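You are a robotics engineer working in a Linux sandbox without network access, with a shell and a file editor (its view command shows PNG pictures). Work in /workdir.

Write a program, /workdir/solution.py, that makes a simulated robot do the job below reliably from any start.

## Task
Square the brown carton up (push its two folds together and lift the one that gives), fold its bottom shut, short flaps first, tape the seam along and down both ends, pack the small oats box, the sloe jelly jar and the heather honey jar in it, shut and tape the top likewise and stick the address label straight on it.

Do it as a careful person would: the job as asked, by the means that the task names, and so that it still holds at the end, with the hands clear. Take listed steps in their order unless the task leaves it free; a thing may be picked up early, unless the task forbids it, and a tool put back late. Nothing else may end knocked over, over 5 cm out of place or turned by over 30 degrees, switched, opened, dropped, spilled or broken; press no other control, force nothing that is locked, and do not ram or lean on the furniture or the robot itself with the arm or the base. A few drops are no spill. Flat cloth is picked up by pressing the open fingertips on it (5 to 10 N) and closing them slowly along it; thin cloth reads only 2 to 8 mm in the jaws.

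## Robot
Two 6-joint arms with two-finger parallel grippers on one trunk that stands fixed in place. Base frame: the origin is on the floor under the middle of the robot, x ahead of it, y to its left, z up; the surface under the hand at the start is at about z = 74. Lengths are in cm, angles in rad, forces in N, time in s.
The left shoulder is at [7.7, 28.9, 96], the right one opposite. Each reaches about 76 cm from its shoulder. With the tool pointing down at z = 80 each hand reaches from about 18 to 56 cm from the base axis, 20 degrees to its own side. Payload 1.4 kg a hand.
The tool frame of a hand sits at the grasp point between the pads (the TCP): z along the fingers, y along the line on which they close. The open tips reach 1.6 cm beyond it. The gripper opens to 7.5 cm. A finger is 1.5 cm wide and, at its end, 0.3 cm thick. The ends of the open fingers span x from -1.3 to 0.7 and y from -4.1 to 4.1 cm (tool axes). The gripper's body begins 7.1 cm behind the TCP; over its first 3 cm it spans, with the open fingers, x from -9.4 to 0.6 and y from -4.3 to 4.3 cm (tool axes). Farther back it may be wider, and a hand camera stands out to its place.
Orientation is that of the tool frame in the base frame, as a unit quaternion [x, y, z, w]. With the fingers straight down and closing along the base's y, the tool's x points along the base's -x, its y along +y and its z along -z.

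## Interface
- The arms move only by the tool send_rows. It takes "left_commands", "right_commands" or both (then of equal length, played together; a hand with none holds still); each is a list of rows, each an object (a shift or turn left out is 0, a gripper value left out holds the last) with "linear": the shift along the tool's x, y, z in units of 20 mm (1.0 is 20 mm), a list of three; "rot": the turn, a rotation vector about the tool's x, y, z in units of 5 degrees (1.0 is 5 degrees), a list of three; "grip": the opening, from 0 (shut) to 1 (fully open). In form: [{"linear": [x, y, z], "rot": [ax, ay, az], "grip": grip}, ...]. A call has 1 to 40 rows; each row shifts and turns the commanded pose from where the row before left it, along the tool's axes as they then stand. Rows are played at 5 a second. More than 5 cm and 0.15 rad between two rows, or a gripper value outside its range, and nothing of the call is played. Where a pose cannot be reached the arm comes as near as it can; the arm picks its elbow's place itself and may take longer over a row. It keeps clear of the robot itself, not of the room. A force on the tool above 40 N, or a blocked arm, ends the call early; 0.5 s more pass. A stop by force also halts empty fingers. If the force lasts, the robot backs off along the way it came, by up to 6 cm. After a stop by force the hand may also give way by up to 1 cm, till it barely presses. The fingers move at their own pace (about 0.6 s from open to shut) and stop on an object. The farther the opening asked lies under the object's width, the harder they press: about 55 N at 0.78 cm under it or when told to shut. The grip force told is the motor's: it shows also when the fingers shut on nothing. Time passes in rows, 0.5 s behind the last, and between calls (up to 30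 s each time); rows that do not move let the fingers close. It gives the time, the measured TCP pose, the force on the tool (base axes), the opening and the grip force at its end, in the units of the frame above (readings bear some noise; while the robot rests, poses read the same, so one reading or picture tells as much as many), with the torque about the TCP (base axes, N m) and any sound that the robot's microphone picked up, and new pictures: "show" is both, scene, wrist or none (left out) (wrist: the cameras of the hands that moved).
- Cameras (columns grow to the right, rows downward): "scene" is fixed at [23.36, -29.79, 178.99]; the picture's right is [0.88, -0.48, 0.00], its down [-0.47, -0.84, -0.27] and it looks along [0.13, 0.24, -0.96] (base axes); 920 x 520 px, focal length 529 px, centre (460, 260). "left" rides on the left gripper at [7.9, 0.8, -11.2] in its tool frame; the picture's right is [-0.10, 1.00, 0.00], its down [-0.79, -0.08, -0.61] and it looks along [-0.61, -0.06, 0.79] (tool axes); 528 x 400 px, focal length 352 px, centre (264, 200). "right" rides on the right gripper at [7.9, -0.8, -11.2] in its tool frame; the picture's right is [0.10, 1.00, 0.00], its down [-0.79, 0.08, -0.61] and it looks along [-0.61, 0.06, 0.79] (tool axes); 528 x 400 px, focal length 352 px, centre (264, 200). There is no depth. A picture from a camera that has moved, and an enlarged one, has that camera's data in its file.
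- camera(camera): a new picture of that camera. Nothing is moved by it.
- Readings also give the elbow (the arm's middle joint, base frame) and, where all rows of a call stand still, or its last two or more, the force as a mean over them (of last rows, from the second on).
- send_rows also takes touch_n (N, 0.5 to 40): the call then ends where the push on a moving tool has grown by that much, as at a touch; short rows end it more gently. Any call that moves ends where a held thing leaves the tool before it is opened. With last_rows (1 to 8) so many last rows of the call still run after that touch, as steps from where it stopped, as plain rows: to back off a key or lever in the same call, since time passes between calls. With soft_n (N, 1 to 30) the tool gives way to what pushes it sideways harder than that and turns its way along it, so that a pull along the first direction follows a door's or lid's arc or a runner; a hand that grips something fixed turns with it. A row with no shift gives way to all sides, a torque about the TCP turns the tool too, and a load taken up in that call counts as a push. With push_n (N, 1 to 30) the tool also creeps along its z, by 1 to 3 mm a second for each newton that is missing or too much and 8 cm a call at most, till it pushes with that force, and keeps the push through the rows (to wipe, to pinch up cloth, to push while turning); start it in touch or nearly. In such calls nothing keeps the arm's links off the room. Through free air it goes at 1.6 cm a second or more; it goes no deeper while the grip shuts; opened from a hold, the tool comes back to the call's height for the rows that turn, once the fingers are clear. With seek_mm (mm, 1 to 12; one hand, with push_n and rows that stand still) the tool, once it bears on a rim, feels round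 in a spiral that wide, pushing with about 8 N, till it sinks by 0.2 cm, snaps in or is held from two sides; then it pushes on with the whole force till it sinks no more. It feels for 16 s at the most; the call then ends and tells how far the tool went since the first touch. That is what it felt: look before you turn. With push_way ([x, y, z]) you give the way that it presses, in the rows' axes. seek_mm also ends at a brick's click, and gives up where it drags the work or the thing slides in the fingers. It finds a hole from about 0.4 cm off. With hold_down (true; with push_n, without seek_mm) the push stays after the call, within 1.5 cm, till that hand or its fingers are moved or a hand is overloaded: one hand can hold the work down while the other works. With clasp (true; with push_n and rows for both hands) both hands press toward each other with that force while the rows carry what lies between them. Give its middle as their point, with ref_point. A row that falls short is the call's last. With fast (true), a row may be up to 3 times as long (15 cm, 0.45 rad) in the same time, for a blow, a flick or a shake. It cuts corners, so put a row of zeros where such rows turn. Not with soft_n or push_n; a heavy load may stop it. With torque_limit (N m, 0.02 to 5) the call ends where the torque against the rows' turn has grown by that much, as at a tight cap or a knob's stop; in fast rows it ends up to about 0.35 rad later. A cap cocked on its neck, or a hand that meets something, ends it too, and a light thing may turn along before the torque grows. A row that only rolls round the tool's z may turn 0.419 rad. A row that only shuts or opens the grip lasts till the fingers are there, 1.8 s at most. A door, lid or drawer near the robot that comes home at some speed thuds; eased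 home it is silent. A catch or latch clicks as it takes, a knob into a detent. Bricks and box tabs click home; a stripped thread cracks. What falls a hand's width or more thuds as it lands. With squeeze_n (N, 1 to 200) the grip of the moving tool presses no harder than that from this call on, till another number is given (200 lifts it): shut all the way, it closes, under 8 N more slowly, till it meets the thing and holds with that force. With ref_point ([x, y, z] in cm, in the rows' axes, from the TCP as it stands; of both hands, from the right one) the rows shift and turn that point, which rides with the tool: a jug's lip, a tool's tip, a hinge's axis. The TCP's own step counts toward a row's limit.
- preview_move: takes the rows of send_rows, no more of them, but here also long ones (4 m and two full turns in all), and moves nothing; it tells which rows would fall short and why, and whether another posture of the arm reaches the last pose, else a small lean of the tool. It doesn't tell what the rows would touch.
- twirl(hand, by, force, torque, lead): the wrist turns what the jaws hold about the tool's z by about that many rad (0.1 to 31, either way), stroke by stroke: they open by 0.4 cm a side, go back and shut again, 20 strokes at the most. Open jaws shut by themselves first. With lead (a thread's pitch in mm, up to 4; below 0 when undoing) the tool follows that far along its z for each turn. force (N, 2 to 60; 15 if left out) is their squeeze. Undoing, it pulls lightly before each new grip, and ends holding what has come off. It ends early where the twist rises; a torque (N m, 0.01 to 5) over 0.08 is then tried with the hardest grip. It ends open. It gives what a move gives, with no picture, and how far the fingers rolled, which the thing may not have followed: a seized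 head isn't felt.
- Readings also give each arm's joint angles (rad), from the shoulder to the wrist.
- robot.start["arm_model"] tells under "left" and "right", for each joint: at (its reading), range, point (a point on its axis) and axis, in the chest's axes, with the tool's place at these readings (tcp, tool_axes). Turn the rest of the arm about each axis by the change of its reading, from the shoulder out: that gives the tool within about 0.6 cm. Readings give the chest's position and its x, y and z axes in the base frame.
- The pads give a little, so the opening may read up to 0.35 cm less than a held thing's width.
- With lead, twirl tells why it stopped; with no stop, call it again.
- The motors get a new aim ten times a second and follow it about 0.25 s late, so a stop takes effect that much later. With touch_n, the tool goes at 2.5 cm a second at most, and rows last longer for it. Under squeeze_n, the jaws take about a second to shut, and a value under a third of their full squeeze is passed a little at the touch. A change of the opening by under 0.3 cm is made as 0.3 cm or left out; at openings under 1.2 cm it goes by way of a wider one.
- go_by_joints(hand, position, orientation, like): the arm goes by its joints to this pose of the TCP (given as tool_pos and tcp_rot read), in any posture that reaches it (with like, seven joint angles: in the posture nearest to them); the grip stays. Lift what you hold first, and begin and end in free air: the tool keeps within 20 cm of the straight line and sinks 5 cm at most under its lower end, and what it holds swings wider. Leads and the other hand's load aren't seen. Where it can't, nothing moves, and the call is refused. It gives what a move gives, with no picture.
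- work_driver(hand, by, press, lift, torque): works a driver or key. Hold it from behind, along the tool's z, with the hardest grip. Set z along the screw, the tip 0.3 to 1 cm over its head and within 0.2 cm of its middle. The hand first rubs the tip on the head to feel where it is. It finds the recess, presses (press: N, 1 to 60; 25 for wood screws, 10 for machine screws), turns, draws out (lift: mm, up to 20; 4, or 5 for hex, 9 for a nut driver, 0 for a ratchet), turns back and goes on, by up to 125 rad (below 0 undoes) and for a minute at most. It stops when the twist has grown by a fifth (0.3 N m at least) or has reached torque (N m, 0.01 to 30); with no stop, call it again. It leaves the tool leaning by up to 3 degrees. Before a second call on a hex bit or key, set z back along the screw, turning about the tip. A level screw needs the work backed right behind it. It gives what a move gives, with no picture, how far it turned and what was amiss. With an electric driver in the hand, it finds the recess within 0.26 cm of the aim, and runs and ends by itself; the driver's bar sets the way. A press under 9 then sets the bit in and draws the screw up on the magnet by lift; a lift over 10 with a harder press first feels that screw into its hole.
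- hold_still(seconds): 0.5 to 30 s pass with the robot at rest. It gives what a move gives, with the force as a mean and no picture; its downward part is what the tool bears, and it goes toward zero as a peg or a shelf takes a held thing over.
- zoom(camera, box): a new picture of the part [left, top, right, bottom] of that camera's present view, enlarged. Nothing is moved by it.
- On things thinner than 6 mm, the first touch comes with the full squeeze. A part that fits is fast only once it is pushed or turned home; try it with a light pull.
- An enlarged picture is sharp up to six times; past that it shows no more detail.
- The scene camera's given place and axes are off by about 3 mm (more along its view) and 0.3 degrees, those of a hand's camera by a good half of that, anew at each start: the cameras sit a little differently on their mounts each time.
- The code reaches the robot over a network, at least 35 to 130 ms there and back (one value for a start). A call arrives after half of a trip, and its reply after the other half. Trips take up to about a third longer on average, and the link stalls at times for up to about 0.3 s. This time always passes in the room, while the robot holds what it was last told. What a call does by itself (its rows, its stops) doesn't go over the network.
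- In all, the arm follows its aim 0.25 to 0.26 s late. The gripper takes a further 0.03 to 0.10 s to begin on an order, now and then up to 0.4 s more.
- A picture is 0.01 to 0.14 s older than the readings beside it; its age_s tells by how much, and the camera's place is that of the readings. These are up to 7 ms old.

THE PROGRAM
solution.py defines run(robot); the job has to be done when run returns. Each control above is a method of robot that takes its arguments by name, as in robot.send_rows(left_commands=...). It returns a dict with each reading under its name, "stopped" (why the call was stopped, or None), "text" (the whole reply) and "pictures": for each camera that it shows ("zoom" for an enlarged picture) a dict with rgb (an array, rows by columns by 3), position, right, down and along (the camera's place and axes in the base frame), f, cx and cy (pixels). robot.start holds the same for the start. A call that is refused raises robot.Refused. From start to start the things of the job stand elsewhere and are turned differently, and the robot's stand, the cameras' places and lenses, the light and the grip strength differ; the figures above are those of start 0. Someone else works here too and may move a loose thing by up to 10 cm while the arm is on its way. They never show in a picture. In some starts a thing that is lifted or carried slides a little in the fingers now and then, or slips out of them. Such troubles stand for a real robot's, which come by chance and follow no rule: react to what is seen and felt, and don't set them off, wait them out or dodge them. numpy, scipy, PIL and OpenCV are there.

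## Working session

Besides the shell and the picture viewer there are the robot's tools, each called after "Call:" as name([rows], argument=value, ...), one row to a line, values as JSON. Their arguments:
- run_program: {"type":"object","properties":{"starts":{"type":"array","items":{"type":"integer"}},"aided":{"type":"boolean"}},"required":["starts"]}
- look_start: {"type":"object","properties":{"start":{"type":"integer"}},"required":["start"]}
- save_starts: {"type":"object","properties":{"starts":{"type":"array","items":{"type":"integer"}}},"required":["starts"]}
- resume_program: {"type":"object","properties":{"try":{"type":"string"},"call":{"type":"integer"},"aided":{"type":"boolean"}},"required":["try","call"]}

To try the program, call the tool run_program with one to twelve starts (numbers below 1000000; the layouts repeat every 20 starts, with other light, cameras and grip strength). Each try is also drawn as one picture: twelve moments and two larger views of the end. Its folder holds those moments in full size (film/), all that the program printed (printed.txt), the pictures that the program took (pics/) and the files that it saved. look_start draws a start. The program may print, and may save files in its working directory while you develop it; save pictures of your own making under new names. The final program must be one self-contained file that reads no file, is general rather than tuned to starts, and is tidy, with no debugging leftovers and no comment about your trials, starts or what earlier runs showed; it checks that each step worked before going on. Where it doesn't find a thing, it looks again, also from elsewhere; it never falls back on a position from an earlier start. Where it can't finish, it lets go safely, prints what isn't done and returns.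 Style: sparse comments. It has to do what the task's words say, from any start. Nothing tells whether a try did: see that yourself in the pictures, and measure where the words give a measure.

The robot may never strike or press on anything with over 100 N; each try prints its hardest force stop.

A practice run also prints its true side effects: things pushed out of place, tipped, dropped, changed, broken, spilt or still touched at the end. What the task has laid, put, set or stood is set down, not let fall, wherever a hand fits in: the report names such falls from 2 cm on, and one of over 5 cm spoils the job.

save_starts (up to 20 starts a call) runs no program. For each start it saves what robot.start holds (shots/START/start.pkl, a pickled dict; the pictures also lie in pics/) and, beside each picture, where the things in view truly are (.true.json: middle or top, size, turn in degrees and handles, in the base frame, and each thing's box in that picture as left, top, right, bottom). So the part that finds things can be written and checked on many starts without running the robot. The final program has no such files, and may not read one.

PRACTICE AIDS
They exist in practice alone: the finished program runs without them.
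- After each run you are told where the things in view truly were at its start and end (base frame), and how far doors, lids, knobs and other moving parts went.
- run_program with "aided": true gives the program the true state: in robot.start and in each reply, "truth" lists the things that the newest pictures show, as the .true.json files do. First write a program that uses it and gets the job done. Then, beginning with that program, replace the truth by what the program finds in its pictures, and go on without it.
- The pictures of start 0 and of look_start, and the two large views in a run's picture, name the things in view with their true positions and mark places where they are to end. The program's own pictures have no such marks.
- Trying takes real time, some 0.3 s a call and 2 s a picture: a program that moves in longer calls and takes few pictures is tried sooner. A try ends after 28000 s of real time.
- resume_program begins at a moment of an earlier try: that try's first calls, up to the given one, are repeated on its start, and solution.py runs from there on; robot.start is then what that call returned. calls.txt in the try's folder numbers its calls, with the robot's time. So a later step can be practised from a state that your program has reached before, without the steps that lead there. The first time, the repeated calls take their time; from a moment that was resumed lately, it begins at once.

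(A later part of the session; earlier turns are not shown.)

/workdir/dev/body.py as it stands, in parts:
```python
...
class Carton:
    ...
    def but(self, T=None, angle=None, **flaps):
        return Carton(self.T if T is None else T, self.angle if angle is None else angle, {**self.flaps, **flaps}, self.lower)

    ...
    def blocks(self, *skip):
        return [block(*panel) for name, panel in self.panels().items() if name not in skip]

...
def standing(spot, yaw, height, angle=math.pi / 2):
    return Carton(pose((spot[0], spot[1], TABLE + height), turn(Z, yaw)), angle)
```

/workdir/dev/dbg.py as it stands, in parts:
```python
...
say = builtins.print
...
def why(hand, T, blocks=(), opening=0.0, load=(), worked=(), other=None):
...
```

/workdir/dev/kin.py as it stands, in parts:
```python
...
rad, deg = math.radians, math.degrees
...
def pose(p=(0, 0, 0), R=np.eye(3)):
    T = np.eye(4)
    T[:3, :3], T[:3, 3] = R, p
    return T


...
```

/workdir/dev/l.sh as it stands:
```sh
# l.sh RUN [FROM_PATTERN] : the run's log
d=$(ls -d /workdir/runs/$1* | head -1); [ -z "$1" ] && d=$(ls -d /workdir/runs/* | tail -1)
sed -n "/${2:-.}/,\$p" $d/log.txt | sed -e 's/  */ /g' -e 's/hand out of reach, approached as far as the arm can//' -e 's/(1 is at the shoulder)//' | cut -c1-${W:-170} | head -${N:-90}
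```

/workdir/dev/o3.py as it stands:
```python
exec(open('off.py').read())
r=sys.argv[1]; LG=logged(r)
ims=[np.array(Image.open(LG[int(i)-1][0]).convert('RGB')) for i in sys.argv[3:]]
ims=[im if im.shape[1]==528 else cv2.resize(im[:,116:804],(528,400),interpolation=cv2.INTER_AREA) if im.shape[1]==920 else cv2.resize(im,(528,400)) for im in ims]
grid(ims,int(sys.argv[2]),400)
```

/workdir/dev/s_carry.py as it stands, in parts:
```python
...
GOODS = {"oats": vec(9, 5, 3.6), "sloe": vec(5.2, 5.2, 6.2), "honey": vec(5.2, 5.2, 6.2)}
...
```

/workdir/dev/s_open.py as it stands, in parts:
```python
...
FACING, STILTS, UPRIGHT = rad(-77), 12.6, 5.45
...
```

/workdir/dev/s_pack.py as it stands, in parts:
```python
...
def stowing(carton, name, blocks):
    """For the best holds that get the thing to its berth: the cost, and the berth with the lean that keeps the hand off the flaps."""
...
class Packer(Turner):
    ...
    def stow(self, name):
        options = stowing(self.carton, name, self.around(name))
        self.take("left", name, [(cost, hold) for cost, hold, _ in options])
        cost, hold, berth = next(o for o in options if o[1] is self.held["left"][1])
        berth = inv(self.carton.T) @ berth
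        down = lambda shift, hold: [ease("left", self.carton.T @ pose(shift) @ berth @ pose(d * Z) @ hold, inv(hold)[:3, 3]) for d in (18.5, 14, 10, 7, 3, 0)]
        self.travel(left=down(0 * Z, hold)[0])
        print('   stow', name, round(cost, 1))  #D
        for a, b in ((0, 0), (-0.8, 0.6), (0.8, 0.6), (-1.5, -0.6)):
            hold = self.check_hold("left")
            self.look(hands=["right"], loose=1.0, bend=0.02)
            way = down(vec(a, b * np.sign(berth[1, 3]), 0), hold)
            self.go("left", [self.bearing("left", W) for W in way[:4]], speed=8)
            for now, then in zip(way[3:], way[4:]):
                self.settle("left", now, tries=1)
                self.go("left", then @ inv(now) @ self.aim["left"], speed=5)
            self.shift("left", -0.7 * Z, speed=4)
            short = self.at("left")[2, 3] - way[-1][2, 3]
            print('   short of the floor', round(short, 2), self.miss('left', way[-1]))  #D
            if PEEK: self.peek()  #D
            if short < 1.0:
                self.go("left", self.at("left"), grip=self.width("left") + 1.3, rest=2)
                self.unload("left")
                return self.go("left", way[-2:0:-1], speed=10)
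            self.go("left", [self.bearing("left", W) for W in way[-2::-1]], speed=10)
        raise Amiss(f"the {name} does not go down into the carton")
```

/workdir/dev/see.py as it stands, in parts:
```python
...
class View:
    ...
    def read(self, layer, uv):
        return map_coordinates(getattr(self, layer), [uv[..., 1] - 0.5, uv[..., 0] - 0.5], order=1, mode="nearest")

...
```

```bash
cd /workdir/dev && N=52 W=125 ./l.sh 140_start81 "ck 16" | sed 's/stopped in row//'; echo; N=40 W=125 ./l.sh 140_start96 "ck 15"
```

```text
-- ck 16 call 493 real 1038
== shut_long () t706
 back 2.0
 front -0.5
 ! tight way 1.2 ('left', 'stand:-2.0')
 plough 22 -0.6 0.6 [-0.5 -0.1] 0.0
 plough 42 -1.5 0.6 [-1.3 -0.3] 0.0
 plough 58 -0.6 -0.1 [-1.3 -0.3] 0.0
 plough 74 -0.8 0.0 [-1.4 -0.3] 0.0
 plough 90 -0.7 1.0 [-0.8 -0.3] 0.0
 plough 91 -0.7 0.3 [-0.3 -0.2] 0.0
 hook 30 -0.0 [ 0.1 -0.4 -0. ] [0.2 0.1] 0.0
 hook 50 -0.0 [ 0.2 -0.5 -0.1] [0.3 0.1] 0.0
 hook 48 -0.5 [0.1 0. 0.6] [-0.1 -0. ] 0.0
 hook 61 0.1 [-0.4 0.1 0.1] [-0.1 -0. ] 0.0
 hook 74 -0.6 [0.1 0.1 0.6] [-0.1 -0. ] 0.0
 hook 86 -0.5 [0.1 0.1 0.5] [-0.1 -0.1] 0.0
 hook 91 -0.1 [0.5 0.2 0. ] [-0.1 -0.1] 0.0
 hold 2.0
 held shut [ 0.65 -0.89 0.41]
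 look#218 slr [0.73] d0.14 o[ 31.8 -14.4 79.2] yaw-85 th89 err[-0.1 -0.1] 0 th-1 flaps 90 90 90 90 / 90 90 90 90
 stands front 0 5 0.04
 stands front 15 1 0.0
 stands front 30 0 0.0
 stands back 0 31 0.01
 stands back 15 17 0.01
 stands back 30 9 0.01
 take gun 2.0
 found gun k0 0.69 true[ 35.5 -68. 76.9] yaw9.0 tilt0 err[-0.3 -0.8] 2
 [769.9] gripped | r [ 39.8 -68.3 76.2] e[ 0.2 -0.7 1.3] r1.5 F[-4 1 4] w2.18
 ! stop 776.3  17 (right hand): the held thing left the tool; the commanded pose is now the measured one []
 ~ ['heard: thud']
 AMISS  17 (right hand): the held thing left the tool; the commanded pose is now the measured
== shut_long () t782
 look#223 slr [0.56 0.6 0.68 0.65 0.72 0.69 0.61 0.69 0.65] d0.09 o[ 31.9 -14.7 79.2] yaw-85 th89 err[-0. -0.1] 0 th0 flaps 5
 back 2.0
 front 2.0
 plough 42 -2.3 1.3 [0.9 0.2] 0.0
 plough 58 -2.8 0.7 [0.8 0.2] 0.0
 plough 74 -2.2 -0.2 [0.8 0.2] 0.0
 plough 90 -1.1 -0.0 [0.9 0.2] 0.0
 plough 91 -0.9 -1.1 [1.1 0.3] 0.0
 hook 30 1.4 [-1.1 -0.3 -1. ] [-0.2 -0.1] 0.0
 hook 50 2.0 [-1.3 -0.1 -1.5] [-0.2 -0.1] 0.0
 hook 48 0.4 [-0.5 0.5 -0. ] [-0.5 -0.3] 0.0
 hook 61 1.5 [-1.5 0.4 -0.8] [-0.5 -0.3] 0.0
 hook 61 1.5 [-1.4 0.5 -0.8] [-0.5 -0.2] 2.3
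 hook 61 1.4 [-1.3 0.5 -0.8] [-0.4 -0.2] 4.5
 hook 74 1.9 [-2.1 0.5 -1.1] [-0.5 -0.2] 5
 hook 74 1.8 [-2.1 0.5 -1.1] [-0.4 -0.2] 5
 hook 74 1.7 [-2.1 0.5 -1. ] [-0.4 -0.2] 5
 hook 86 1.5 [-3.7 0.2 -0.7] [-0.5 -0.3] 5

 stands back 15 16 0.04
 stands back 30 17 0.14
 take gun -0.5
 found gun k0 0.62 true[ 48.9 -63.9 76.9] yaw19.0 tilt0 err[-0.5 -0.8] 0
 [334.3] gripped | r [ 52.5 -62.9 75.7] e[0.2 0. 0.8] r0.6 F[1 0 1] w2.17
 ! tight way 0.1 ('right', 'reach:1.1')
 in hand gun [0.5 0.03 0.01] [ 0. 0.8 -0. ] 0.69
 look#104 sl [0.66] d0.17 o[ 41.7 -14.3 86.6] yaw-86 th90 err[0.1 0.1] 2 th1 flaps 90 90 90 90 / 90 90 90 90
 roller [14.7 0.8 0.4]
 ~ ['heard: rip, rip']
 roller [12.1 -0.1 4.4]
 roller [12.2 0.3 5.3]
 ~ ['heard: rip']
 roller [11.3 0.5 6.7]
 roller [ 8.8 -0.9 7.2]
 ~ ['heard: rip, rip']
 roller [ 3.4 -0.4 7. ]
 ~ ['heard: rip']
 ~ ['heard: rip, rip']
 roller [-7.7 -0.1 7. ]
 ~ ['heard: snap']
 roller [-8.5 0.4 20. ]
 ! tight way 0.6 ('right', 'reach:1.0')
 in hand gun [ 0.2 0.02 -0.03] [ 0.1 1.7 -0.1] 0.8
 found gun k0 0.59 true[ 49. -64.7 76.9] yaw26.0 tilt0 err[-0.2 -0.6] 0
 look#111 slr [0.65] d0.14 o[ 41.7 -14.3 86.6] yaw-86 th90 err[-0.1 0.1] 0 th2 flaps 90 90 90 90 / 91 90 90 90
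 tape [1.1 1.1 1.1 0.8 0.8 0.8 0.9 0.9 0.9 0.9 0.9]
-- ck 7 call 276 real 529
== turn_round () t400
 look#117 slr [0.63] d0.14 o[ 41.7 -14.3 86.6] yaw-86 th90 err[-0.1 0.1] 0 th2 flaps 90 90 90 90 / 91 91 90 90
 spin 63 0.55 1.4
 look#120 slr [0.82] d0.15 o[ 41.7 -14.3 86.6] yaw-86 th90 err[-0.1 0. ] 0 th1 flaps 90 90 90 90 / 91 91 90 90
 look#123 slr [0.87] d0.13 o[ 42.1 -13.4 86.6] yaw-50 th90 err[-0. 0.2] 0 th1 flaps 90 90 90 90 / 91 91 90 90
 spin 51 1 1.4
 look#126 slr [0.78] d0.13 o[ 42.1 -13.4 86.6] yaw-50 th90 err[-0.1 0.1] 0 th1 flaps 90 90 90 90 / 92 91 90 90
 look#129 slr [0.7] d0.17 o[ 42.1 -13.3 86.6] yaw3 th90 err[-0.1 0.1] 1 th0 flaps 90 90 90 90 / 91 91 90 90
 spin 50 0.75 0.6
 look#131 sl [0.84] d0.17 o[ 42.1 -13.3 86.6] yaw3 th90 err[-0.2 0.2] 1 th0 flaps 90 90 90 90 / 91 91 90 90
 look#134 slr [0.84] d0.12 o[ 42.1 -13.3 86.6] yaw41 th90 err[-0.1 0.2] 0 th1 flaps 90 90 90 90 / 91 91 90 90
 spin 63 1 1.4
```

```bash
cd /workdir/dev && N=200 W=175 ./l.sh 140_start81 "t782" | grep -v "plough" | sed 's/slr \[[^]]*\]//' | awk '/hook/{printf "%s:%s ", $2, $3; h=1; next} h{print ""; h=0} {print}' | head -24; echo;  N=200 W=175 ./l.sh 140_start96 "^-- ck 15" | sed 's/sl*r* \[[^]]*\]//' | awk '/hook|plough|lag/{printf "%s%s:%s,%s ", substr($1,1,1), $2, $3, $4; h=1; next} h{print ""; h=0} {print}' | head -34
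```

```text
== shut_long () t782
 look#223  d0.09 o[ 31.9 -14.7 79.2] yaw-85 th89 err[-0. -0.1] 0 th0 flaps 53 52 90 88 / 39 52 90 90
 back 2.0
 front 2.0
30:1.4 50:2.0 48:0.4 61:1.5 61:1.5 61:1.4 74:1.9 74:1.8 74:1.7 86:1.5 91:1.2 
 AMISS the back flap does not go down
== shut_long () t825
 look#226  d0.09 o[ 32.1 -15.6 79.2] yaw-86 th89 err[-0. -0.1] 0 th0 flaps 52 38 90 87 / 33 38 90 90
 back 2.0
 front 2.0
30:0.3 50:0.3 48:-2.8 61:-3.9 74:-2.3 86:-0.7 91:-0.3 
 AMISS the back flap does not go down
== shut_long () t866
 look#229  d0.09 o[ 32.1 -15.8 79.2] yaw-86 th90 err[-0.1 -0.1] 0 th-0 flaps 52 31 90 87 / 36 30 90 90
 back 2.0
 front 1.9
30:0.1 50:0.1 48:-2.7 61:-3.7 74:-2.2 86:-1.2 91:-0.7 
 AMISS the back flap does not go down
== shut_long () t901
 look#232  d0.10 o[ 32. -15.7 79.2] yaw-86 th90 err[ 0. -0.1] 1 th0 flaps 52 23 90 87 / 34 24 90 90
 back 2.0
 front 2.0
30:-0.2 50:-0.2 48:-2.2 61:-2.7 74:-2.0 86:-0.7 91:-0.2 
 AMISS the back flap does not go down

-- ck 15 call 473 real 1011
== shut_short () t700
 look#206  d0.26 o[ 42. -12.9 79.3] yaw-75 th90 err[-0.1 0.5] 0 th1 flaps -2 1 -36 -25 / 2 1 -31 -22
 pinch front 2.0
 look#209  d0.18 o[ 42. -12.9 79.3] yaw-75 th90 err[-0.2 0.3] 0 th1 flaps -2 1 -36 -25 / 2 1 -32 -26
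 look#212  d0.10 o[ 42.2 -12.7 79.3] yaw-73 th90 err[0.1 0.4] 0 th1 flaps -6 -9 -35 -25 / -4 -6 -33 -28
 rake left 1.0 0.3
 rake right 0.8 0.2
 look#215  d0.09 o[ 42.2 -12.7 79.3] yaw-73 th90 err[-0.1 0.4] 1 th-0 flaps -6 -9 -35 -25 / -5 -8 -34 -28
l0:-0.0,0.2 l1:-0.0,0.1 l2:-0.3,0.1 l3:-0.4,-0.1 l4:0.4,-0.4 l5:2.4,-0.4 l5:2.3,-0.4 l5:2.3,-0.4 
== shut_short () t740
 look#218  d0.15 o[ 42. -11.7 79.3] yaw-73 th90 err[0.2 0.3] 0 th1 flaps -6 -9 64 64 / -9 -6 23 61
 pinch front 1.3
 look#221  d0.21 o[ 42. -11.7 79.3] yaw-73 th90 err[0.2 0.3] 1 th2 flaps -6 -9 64 64 / -7 -6 23 61
 ! tight way 0.0 ('right', 'other:2.0')
 look#224  d0.11 o[ 41.7 -11.7 79.3] yaw-72 th90 err[0.1 0.1] 1 th1 flaps -8 -13 64 64 / -9 -12 23 61
 rake left 1.0 0.3
 rake right 0.8 0.2
 look#227  d0.12 o[ 41.7 -11.7 79.2] yaw-72 th90 err[-0.1 0.2] 0 th1 flaps -8 -13 64 64 / -8 -13 23 61
l0:-1.6,-1.2 l1:-1.0,-0.8 l2:-0.5,-0.4 l3:-0.4,-0.1 l4:0.7,-0.3 l5:2.5,-0.4 l5:1.8,-0.2 l5:1.7,-0.2 
== shut_short () t797
 look#230  d0.15 o[ 41.2 -10.2 79.3] yaw-75 th90 err[0.2 0.3] 0 th2 flaps -8 -13 66 66 / -10 -11 27 61
 pinch front 0.3
 look#233  d0.22 o[ 41.2 -10.2 79.3] yaw-75 th90 err[0.2 0.2] 1 th2 flaps -8 -13 66 66 / -9 -11 27 61
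 ! tight way 0.2 ('right', 'other:1.8')
 look#236  d0.19 o[ 40.7 -10.2 79.3] yaw-72 th90 err[0. 0.2] 1 th1 flaps -8 -15 66 66 / -10 -14 27 61
 rake left 1.0 0.3
 rake right 1.0 0.3
 look#239  d0.10 o[ 40.6 -10.2 79.2] yaw-72 th90 err[-0.1 0.2] 0 th1 flaps -8 -15 66 66 / -8 -15 27 61
l0:-1.8,-1.1 l1:-1.1,-0.9 l2:-0.6,-0.7 l3:-0.4,-0.1 l4:0.6,-0.3 l5:2.7,-0.5 l5:1.7,-0.4 l5:1.9,-0.4 
== shut_short () t849
 look#242  d0.16 o[40.3 -9. 79.3] yaw-76 th90 err[0.3 0.2] 0 th1 flaps -8 -15 67 67 / -12 -12 26 61
 pinch front 0.4
 look#245  d0.22 o[40.3 -9. 79.3] yaw-76 th90 err[0.3 0.1] 0 th1 flaps -8 -15 67 67 / -11 -12 26 61
```

```bash
cd /workdir/dev && N=32 W=150 ./l.sh 140_start96 "^-- ck 12" | grep -v "tight\|gripped\|found\|^--"; grep -h "stow \|short of" ../runs/140_start{80,81,84,86,89,90,91,94}/log.txt | tr -s ' ' | sed 's/short of the floor//;s/stow //' | paste - - | cut -c1-50 | paste - - -
```

```text
== pack ('oats',) t604
 take oats 1.5
 stow oats 0.9
 in hand oats [-0.06 -0.02 0.2 ] [-0. -0.2 -0. ] 0.83
 look#193 slr [0.59] d0.13 o[41.6 -8.5 79.3] yaw-73 th90 err[-0.2 0.1] 1 th1 flaps 1 1 -24 -25 / 0 -0 -26 -26
 short of the floor -0.32 [-0.19 -0.04 0.31]
== pack ('sloe',) t640
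 take sloe 2.0
 stow sloe 0.9
 in hand sloe [-0.03 0. -0. ] [ 0. 0. -0.] 0.3
 look#198 sr [0.74] d0.13 o[41.3 -8.5 79.3] yaw-75 th90 err[-0.2 0.1] 1 th1 flaps -2 1 -24 -25 / 0 -0 -26 -26
 short of the floor 0.19 [-0.29 0.34 -0.2 ]
== pack ('honey',) t671
 take honey 2.0
 stow honey 2.7
 in hand honey [-0.01 0. -0. ] [-0. -0. 0.] 0.13
 look#203 sr [0.73] d0.13 o[41.3 -8.5 79.3] yaw-75 th90 err[-0.2 0.1] 1 th1 flaps -2 1 -24 -25 / 0 -1 -25 -26
 short of the floor -0.18 [-0.59 -0.36 0.19]
== shut_short () t700
 oats 0.8	  -0.6 [ 0.02 -0.06 0.6 ]	 sloe 0.9	  0.2 [-0. 0.02 -0.22]	 honey 0.7	  -0.29 [-0.13 0.16 0.29]
 oats 0.9	  -0.51 [0.06 0.06 0.51]	 sloe 0.7	  -0.27 [ 0.03 -0.35 0.27]	 honey 1.0	  -0.37 [ 0.05 -0.01 0.37]
 oats 0.8	  -0.45 [-0.02 0. 0.45]	 sloe 0.9	  -0.12 [-0.14 0.07 0.12]	 honey 0.7	  -0.51 [-0.01 0.09 0.5 ]
 oats 0.8	  -0.47 [-0.14 0.12 0.47]	 sloe 0.9	  0.34 [ 0.09 0. -0.34]	 honey 0.7	  -0.26 [-0.06 0.05 0.26]
 oats 0.8	  -0.42 [-0.11 0.03 0.42]	 sloe 0.9	  0.37 [-0.14 0.24 -0.38]	 honey 0.7	  -0.17 [0. 0.13 0.17]
 oats 0.9	  -0.63 [-0.01 0. 0.63]	 sloe 0.9	  1.01 [-0.15 0.63 -1.03]	  0.72 [-0.23 0.42 -0.74]	 honey 0.9
  -0.57 [ 0.04 -0.12 0.57]	 oats 0.9	  -0.4 [-0.09 0.08 0.4 ]	 sloe 0.9	  0.26 [-0.09 0.18 -0.27]	 honey 1.0
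  -0.17 [-0.1 0.07 0.17]	 oats 2.4	  -0.23 [-0.15 0.22 0.23]	 sloe 1.4	  0.03 [-0.16 0.28 -0.04]	 honey 2.5
  -0.52 [-0.21 0.72 0.49]			
```

```bash
cd /workdir/dev && python3 o3.py 140_start96 3 204 205 206
```

```text
(no output)
```

View /workdir/pics/z.jpg

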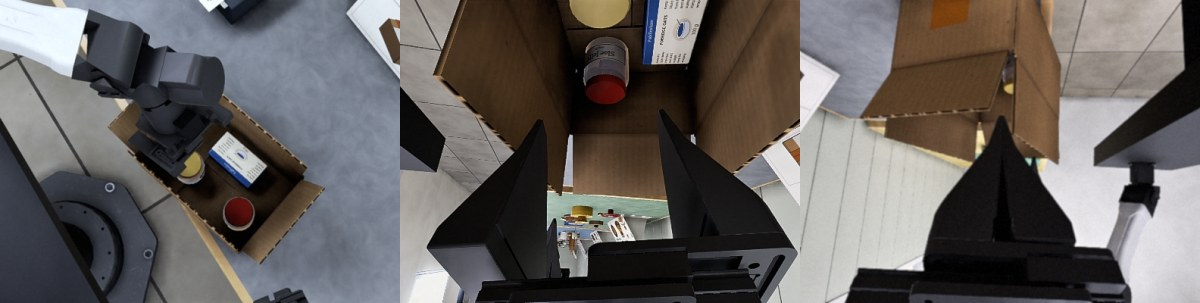

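```bash
cd /workdir/dev && cat > t10.py <<'E'
exec(open('off.py').read())
for yaw in (-77,-65,-90):
  for x in (35,39,42,44):
    row=[]
    for y in (-9,-5,-1,3):
        c=standing((x,y),rad(yaw),UPRIGHT).but(left=-0.45,right=-0.45)
        row.append('/'.join('%.1f'%min(f[0] for f in stowing(c,n,[])) for n in GOODS))
    say(yaw,x,*row,sep='   ')
c=standing((41.3,-8.5),rad(-75),UPRIGHT).but(left=-0.45,right=-0.45)
for cost,hold,berth in stowing(c,'honey',[]): say(round(cost,1),[why('left',berth@pose(d*Z)@hold,c.blocks(),5.0) for d in (0,3,6,10,14)],(berth@hold)[:3,2].round(2))
E
timeout 550 python3 t10.py
```

```text
-77   35   0.8/0.8/0.7   0.8/0.8/0.4   0.8/0.8/0.4   0.8/0.8/0.4
-77   39   0.9/0.9/1.8   0.8/0.8/0.7   0.8/0.8/0.6   0.8/0.8/0.4
-77   42   1.7/1.4/2.6   0.9/0.9/1.6   0.8/0.8/0.7   0.8/0.8/0.7
-77   44   2.3/1.9/2.6   0.9/0.9/2.6   0.8/0.9/1.0   0.8/0.8/0.7
-65   35   0.9/0.8/0.7   0.8/0.8/0.4   0.8/0.8/0.4   0.8/0.8/0.4
-65   39   0.9/0.9/1.6   0.9/0.8/0.7   0.8/0.8/0.4   0.8/0.8/0.4
-65   42   2.3/0.9/2.6   0.9/0.9/1.1   0.8/0.8/0.7   0.8/0.8/0.4
-65   44   2.3/1.7/2.6   0.9/0.9/2.6   0.9/0.8/0.8   0.8/0.8/0.7
-90   35   0.8/0.8/1.0   0.8/0.8/0.7   0.8/0.8/0.4   0.8/0.8/0.4
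-90   39   0.9/0.9/2.0   0.8/0.8/0.9   0.8/0.8/0.7   0.8/0.8/0.4
-90   42   0.9/1.7/2.6   0.8/0.9/1.6   0.8/0.8/0.7   0.8/0.8/0.7
-90   44   1.9/2.3/2.6   0.9/1.4/2.6   0.8/0.9/1.0   0.8/0.8/0.7
2.8 ['b(37,3):-1.5', 'b(37,3):-0.0', 'b(37,3):2.7', 'reach:0.8', 'reach:-4.5'] [-0.03 -0.29 -0.96]
2.6 ['b(37,3):-1.2', 'b(37,3):-0.7', 'b(37,3):-1.0', 'b(37,3):2.7', 'b(37,3):6.6'] [ 0.05 -0.53 -0.84]
```

```bash
cd /workdir/runs; for d in 140_start{80,81,84,86,89,90,91,94,96} 125_start{60,65,68,73,75,76}; do echo -n "$d "; awk '/^-- ck 12/{k=12} /^-- ck 15/{k=15} /^-- ck 16/{k=16} /^-- ck 17/{k=17} /look#/{match($0,/o\[[^]]*\] yaw-?[0-9]+/); p=substr($0,RSTART,RLENGTH); if(k==12&&!a){a=1;printf "%s ",p}} k==16&&/^   back/&&!b{b=1; printf "-> %s back %s ",p,$2} k==16&&/^   front/&&!c{c=1;printf "front %s ",$2} k==16&&/^==/{n++} k==15&&/^==/{m++} END{print "tries",m,n}' $d/log.txt | tr -s ' '; done; cd /workdir/dev;  N=300 W=140 ./l.sh 140_start91 "^-- ck 15" | grep "AMISS\|^==\|stop\|tape\|thud\|wide" | head -30
```

```text
140_start80 o[34.6 -8.8 79.3] yaw-79 -> o[34.6 -8.8 79.3] yaw-80 back 2.0 front 1.1 tries 1 1
140_start81 o[ 32.4 -14.2 79.3] yaw-82 -> o[ 32.4 -14.1 79.3] yaw-82 back 2.0 front -0.5 tries 1 8
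140_start84 o[33.8 -8.5 79.3] yaw-80 -> o[33.4 -8.2 79.3] yaw-79 back 2.0 front 0.9 tries 1 1
140_start86 o[35.8 -8.9 79.3] yaw-78 -> o[35.7 -8.8 79.2] yaw-79 back 2.0 front 1.9 tries 1 2
140_start89 o[35.6 -8.6 79.3] yaw-78 -> o[35.7 -8.6 79.3] yaw-78 back 2.0 front 2.0 tries 1 2
140_start90 o[ 32.1 -10.3 79.3] yaw-84 -> o[32.4 -9.8 79.3] yaw-85 back 2.0 front 0.3 tries 1 2
140_start91 o[35. -9.4 79.3] yaw-70 -> o[34.9 -8.7 79.2] yaw-67 back 2.0 front 0.9 tries 2 6
140_start94 o[42.3 -9.1 79.3] yaw-75 -> o[40.7 7. 79.3] yaw-87 back 2.0 front 2.0 tries 6 1
140_start96 o[41.6 -8.5 79.3] yaw-73 -> o[37.5 -6.2 79.3] yaw-76 back 2.0 front 2.0 tries 6 8
125_start60 o[35.4 -8.3 79.3] yaw-76 -> o[34.8 -8.2 79.2] yaw-76 back 2.0 front 0.9 tries 1 3
125_start65 o[ 33.6 -10. 79.3] yaw-78 -> o[33.8 -9.9 79.3] yaw-79 back 2.0 front 0.9 tries 1 1
125_start68 o[37.2 -9.4 79.3] yaw-81 -> o[37.6 -9.4 79.3] yaw-81 back 2.0 front 2.0 tries 1 1
125_start73 o[35.8 -7.9 79.3] yaw-76 -> o[35.6 -7.9 79.2] yaw-77 back 2.0 front 2.0 tries 1 1
125_start75 o[37. -8.4 79.3] yaw-78 -> o[36.3 -8.3 79.3] yaw-77 back 2.0 front 2.0 tries 1 1
125_start76 o[40.5 -8.2 79.3] yaw-80 -> o[38.8 -7.4 79.3] yaw-81 back 2.0 front 2.0 tries 1 3
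== shut_short () t663
 AMISS the carton has been moved
== shut_short () t695
== shut_long () t740
 ! stop 774.7 out of reach ["right : row 1 (row 1: the arm can't take that pose from this posture; short by 0.0 cm and 0.052 rad"]
 tape [0.8 0.9 0.9 0. 0. 0. 0. 0. 0.2 0.5 1.7]
== shut_long () t864
 tape [0.8 0.9 0.9 0. 0. 0. 0. 0. 0.2 0.5 1.1]
== shut_long () t945
 tape [0.8 0.9 0.9 0. 0. 0. 0. 0. 0.2 0.3 1. ]
== shut_long () t1024
 tape [0.9 0.9 0.9 0. 0. 0. 0. 0. 0.2 0.5 0.9]
== shut_long () t1105
 tape [0.8 0.9 0.9 0.9 0.2 0. 0. 0. 0.2 0.4 1. ]
== shut_long () t1185
 tape [0.8 0.9 0.9 0.9 0.9 0.8 0.8 0.8 0.8 0.7 0.9]
== turn_round () t1266
== tape_other_end () t1319
 ~ ['heard: thud']
 wide search 0.6538155 0.1144539828617038
 tape [0. 0. 0. 0.9 0.9 0.9 0.9 0.9 0.9 0.8 0.2]
== tape_other_end () t1399
 tape [0.8 0. 0. 0.9 0.9 0.9 0.9 0.9 0.9 0.9 0.8]
== tape_other_end () t1471
 wide search 0.34141457 0.11921163119686648
 AMISS the carton is not where or as it should be
== tape_other_end () t1482
 wide search 0.37438422 0.1097064449342905
```

```bash
cd /workdir/dev; ls; wc -l kin.py rig.py body.py job.py see.py s_*.py dbg.py; cat b.sh; cat s_job.py
```

```text
b.sh
body.py
build.sh
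cal.pkl
cal1.py
cal2.py
cal3.py
cal4.py
cal5.py
cal6.py
crop.py
dbg.py
e1.py
e10.py
e11.py
e12.py
e13.py
e14.py
e15.py
e16.py
e17.py
e18.py
e19.py
e2.py
e20.py
e21.py
e22.py
e23.py
e24.py
e25.py
e26.py
e27.py
e28.py
e29.py
e3.py
e30.py
e31.py
e32.py
e33.py
e4.py
e5.py
e6.py
e7.py
e8.py
e9.py
e_open.py
ed.py
gfit.py
job.py
kin.py
l.sh
lay.py
layouts.pkl
lint.py
m.sh
m_t1.py
main_dev.py
mk.py
mock.py
mont.py
o1.py
o2.py
o3.py
off.py
old10
p.sh
p1.py
probe2.pkl
pt2.py
ptools.py
rel.py
res.py
resume.py
rig.py
s.sh
s1.py
s2.py
s3.py
s4.py
s5.py
s6.py
s_carry.py
s_flaps.py
s_job.py
s_label.py
s_look.py
s_main.py
s_open.py
s_pack.py
s_tape.py
see.py
t1.py
t10.py
t2.py
t3.py
t4.py
t5.py
t6.py
t7.py
t8.py
t9.py
tools.py
v1.py
   134 kin.py
   154 rig.py
   148 body.py
   112 job.py
   243 see.py
   105 s_carry.py
   299 s_flaps.py
   199 s_job.py
    82 s_label.py
   263 s_look.py
    13 s_main.py
   206 s_open.py
   117 s_pack.py
   172 s_tape.py
   144 dbg.py
  2391 total
# b.sh UNTIL [RUN CK]
cd /workdir/dev; [ -n "$2" ] && python3 res.py $2 $3
echo -e "\ndef run(robot):\n    global PEEK; PEEK=${PEEK:-False}; TRIES.update(${TRIES:+tries=$TRIES})\n    drive(robot, $1)" > main_dev.py
cat kin.py rig.py body.py job.py see.py s_look.py s_open.py s_flaps.py s_carry.py s_tape.py s_pack.py s_label.py s_job.py dbg.py $([ -n "$2" ] && echo resume.py) ${MAIN:-main_dev.py} > ../solution.py; python3 -m py_compile ../solution.py && python3 lint.py ../solution.py && echo built


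# ---------------------------------------------------------------- the job

def half_turned(carton):
    across = lambda flaps: {name: flaps[ACROSS[name]] for name in HINGE}
    return Carton(carton.T @ pose(R=turn(Z, math.pi)), carton.angle, across(carton.flaps), across(carton.lower))


class Job(Labeller):
    def attempt(self, step, *given, tries=8):
        """Does a step till it tells that it has worked."""
        for self.round in range(tries):
            print(f'== {step.__name__} {given} t{self.last["time"]:.0f}')  #D
            try:
                if step(*given):
                    return
                reason = "it did not work"
            except Amiss as error:
                reason = str(error)
                print('   AMISS', reason[:100])  #D
                self.recover()
        raise Failed(reason)

    def recover(self):
        """Frees the hands and takes them back, to see how things stand."""
        for _ in range(3):
            try:
                for hand in SIDE:
                    if self.held[hand] and self.width(hand) < LOADS[self.held[hand][0]][1] - 1:
                        name, hold = self.held[hand]
                        lost = self.at(hand) @ inv(hold)
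                        self.unload(hand)
                        self.note(name, vec(*lost[:2, 3], azimuth(lost[:3, 0])))
                free = [h for h in SIDE if not self.held[h]]
                if free:
                    self.play({h: [self.at(h)] * 2 for h in free}, {h: min(OPENING, self.width(h) + 1.5) for h in free})
                self.rise(5)
                for hand in set(SIDE) - set(free):
                    self.put(hand, self.homes[self.held[hand][0]])
                return self.park()
            except Amiss:
                continue

    def prepare(self):
        self.look(bend=0.01)
        for name in GOODS if self.round else ():
            self.find(name, "left")
        self.bench, self.dock = self.site(38, -13), self.site(35, -9)
        print('   sites', self.bench, self.dock, self.edge, self.end)  #D
        return self.make_room(self.flat_spot(self.fixed()))

    def open_up(self):
        self.look(shear=0.1, bend=0.02)
        for effort in (1.1, 1.6):
            place = self.carton.angle < 0.35 and self.flat_spot(self.around(), effort)
            if place and place is not self.carton:
                self.drag(place)
        if self.carton.angle < 0.35:
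            self.push_open(NOTCHES[self.round % len(NOTCHES)])
        return self.carton.angle > 0.35

    def raise_tube(self):
        before = self.look(shear=0.15, bend=0.05)
        if before.u[2] < 0.9:
            self.stand_up(standing(self.bench, FACING, STILTS, before.angle))
            self.look(shear=0.15)
        return self.carton.u[2] > 0.9

    def square(self):
        self.look(shear=0.15)
        self.slack = 0.15
        self.shear(standing(self.bench, FACING, STILTS))
        self.park()
        return abs(self.look(shear=0.15).angle - math.pi / 2) < 0.15

    def look_at_flaps(self, hands=SIDE, **choices):
        """Looks which of these angles the flaps are nearest to."""
        return self.look(*(self.carton.but(**dict(zip(choices, np.radians(angles)))) for angles in itertools.product(*choices.values())), hands=hands, bend=0.25)

    def shut_short(self):
        """On the bottom one hand holds the light carton while the other folds; the goods weigh it down for the top."""
        if self.round == 0:
            self.upright = ["right", "left"]
        c = self.look_at_flaps(**{h: (deg(self.carton.flaps[h]), 30, 60) for h in self.upright if self.round})
        leans = [deg(c.flaps[name]) for name in LONG_FLAPS]
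        if self.round or self.packed or max(leans) > 10 or sum(leans) > 5:
            self.spread()
            c = self.look()
        if c.angle < rad(83) and max(c.flaps[h] for h in SIDE) < rad(25) and not self.packed:
            self.square()
        for hands in [["left", "right"]] if self.packed else [[h] for h in self.upright]:
            done = self.rake({h: 112 if self.packed and h == "right" else 165 for h in hands}, None if self.packed else OTHER[hands[0]])
            self.upright = [h for h in self.upright if h not in done]
            self.park()
            if done != hands:
                return False
            self.look(bend=0.2)
        return True

    def shut_long(self):
        """Long flaps that have been down once spring up only half way, and need no more than pressing."""
        if self.round:
            self.look_at_flaps(**dict.fromkeys(LONG_FLAPS, (12, 50, 90)))
        if min(self.carton.flaps[name] for name in LONG_FLAPS) < rad(43):
            self.fold_long()
            self.lift_off("left")
            self.hold_shut()
            self.lift_off("right")
        else:
            self.hold_shut()
        self.park("right")
        self.look(hands=["right"], bend=0.02)
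        if self.round < 2 and any(self.stands_up(name) for name in LONG_FLAPS):
            raise Amiss("a long flap is not down")
        self.slack = 0.03
        return self.tape()

    def tape(self):
        self.take_gun()
        self.stroke()
        self.put_gun()
        self.park("right", facing=self.carton.a)
        self.look(bend=0.05)
        return self.taped()

    def swing_to(self, yaw, place):
        """Turns the carton on the table, stroke by stroke."""
        left = wrap(yaw - azimuth(self.carton.a) - 0.5) + 0.5
        for _ in range(10):
            if abs(left) < 0.15 and math.dist(self.carton.o[:2], place) < 4:
                return
            before = azimuth(self.carton.a)
            self.spin(place, left / math.ceil(abs(left) / 1.15))
            left -= wrap(azimuth(self.carton.a) - before)
        raise Amiss("the carton does not turn")

    def turn_round(self):
        self.look(bend=0.05)
        self.swing_to(FACING + math.pi, self.bench)
        self.carton = half_turned(self.carton)
        return True

    def tape_other_end(self):
        self.park()
        self.look(bend=0.05)
        self.hold_shut()
        return self.tape()

    def lay_over(self):
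        if self.look(bend=0.02).u[2] > 0.5:
            self.tumble(self.bench)
            self.look(bend=0.02)
        c = self.carton
        if c.u[2] < 0.5:
            self.carton = Carton(lying(c.o, azimuth(c.a), math.pi / 2).T, lower=c.flaps)
        return c.u[2] < 0.5

    def set_upright(self):
        if self.look(bend=0.05).u[2] < 0.5:
            self.tumble(self.dock)
            self.look(bend=0.05)
        return self.carton.u[2] > 0.5

    def widen(self):
        self.look()
        self.flare()
        self.carton = self.carton.but(left=-0.45, right=-0.45)
        self.park()
        seen = self.look(bend=0.25)
        self.carton = seen.but(front=0, back=0, left=-0.45, right=-0.45)
        return max(seen.flaps[h] for h in SIDE) < -0.1

    def pack(self, name):
        self.stow(name)
        self.packed.append(name)
        return True

    def label(self):
        self.park()
        self.look(bend=0.01)
        self.take_label()
        self.lay_label()
        x = self.label_on_top()
        if x is None or abs(x[2]) > 0.2:
            raise Failed("it does not lie straight on the top")
        return True

    def look_round(self):
        self.survey()
        self.homes, self.packed = dict(self.places), []
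        return True

    def steps(self):
        end = lambda which: [(f"fold the {which}'s short flaps", self.shut_short), (f"fold and tape the {which}'s long flaps", self.shut_long),
                             ("turn the carton round", self.turn_round), (f"tape the {which} down its other end", self.tape_other_end)]
        return [("find the things", self.look_round), ("make room", self.prepare), ("open the carton", self.open_up), ("stand it up", self.raise_tube),
                ("square it", self.square), *end("bottom"), ("lay it on its side", self.lay_over), ("stand it on its bottom", self.set_upright),
                ("bend its flaps out", self.widen), *[(f"pack the {name}", self.pack, name) for name in GOODS], *end("top"), ("stick the label on", self.label)]
```

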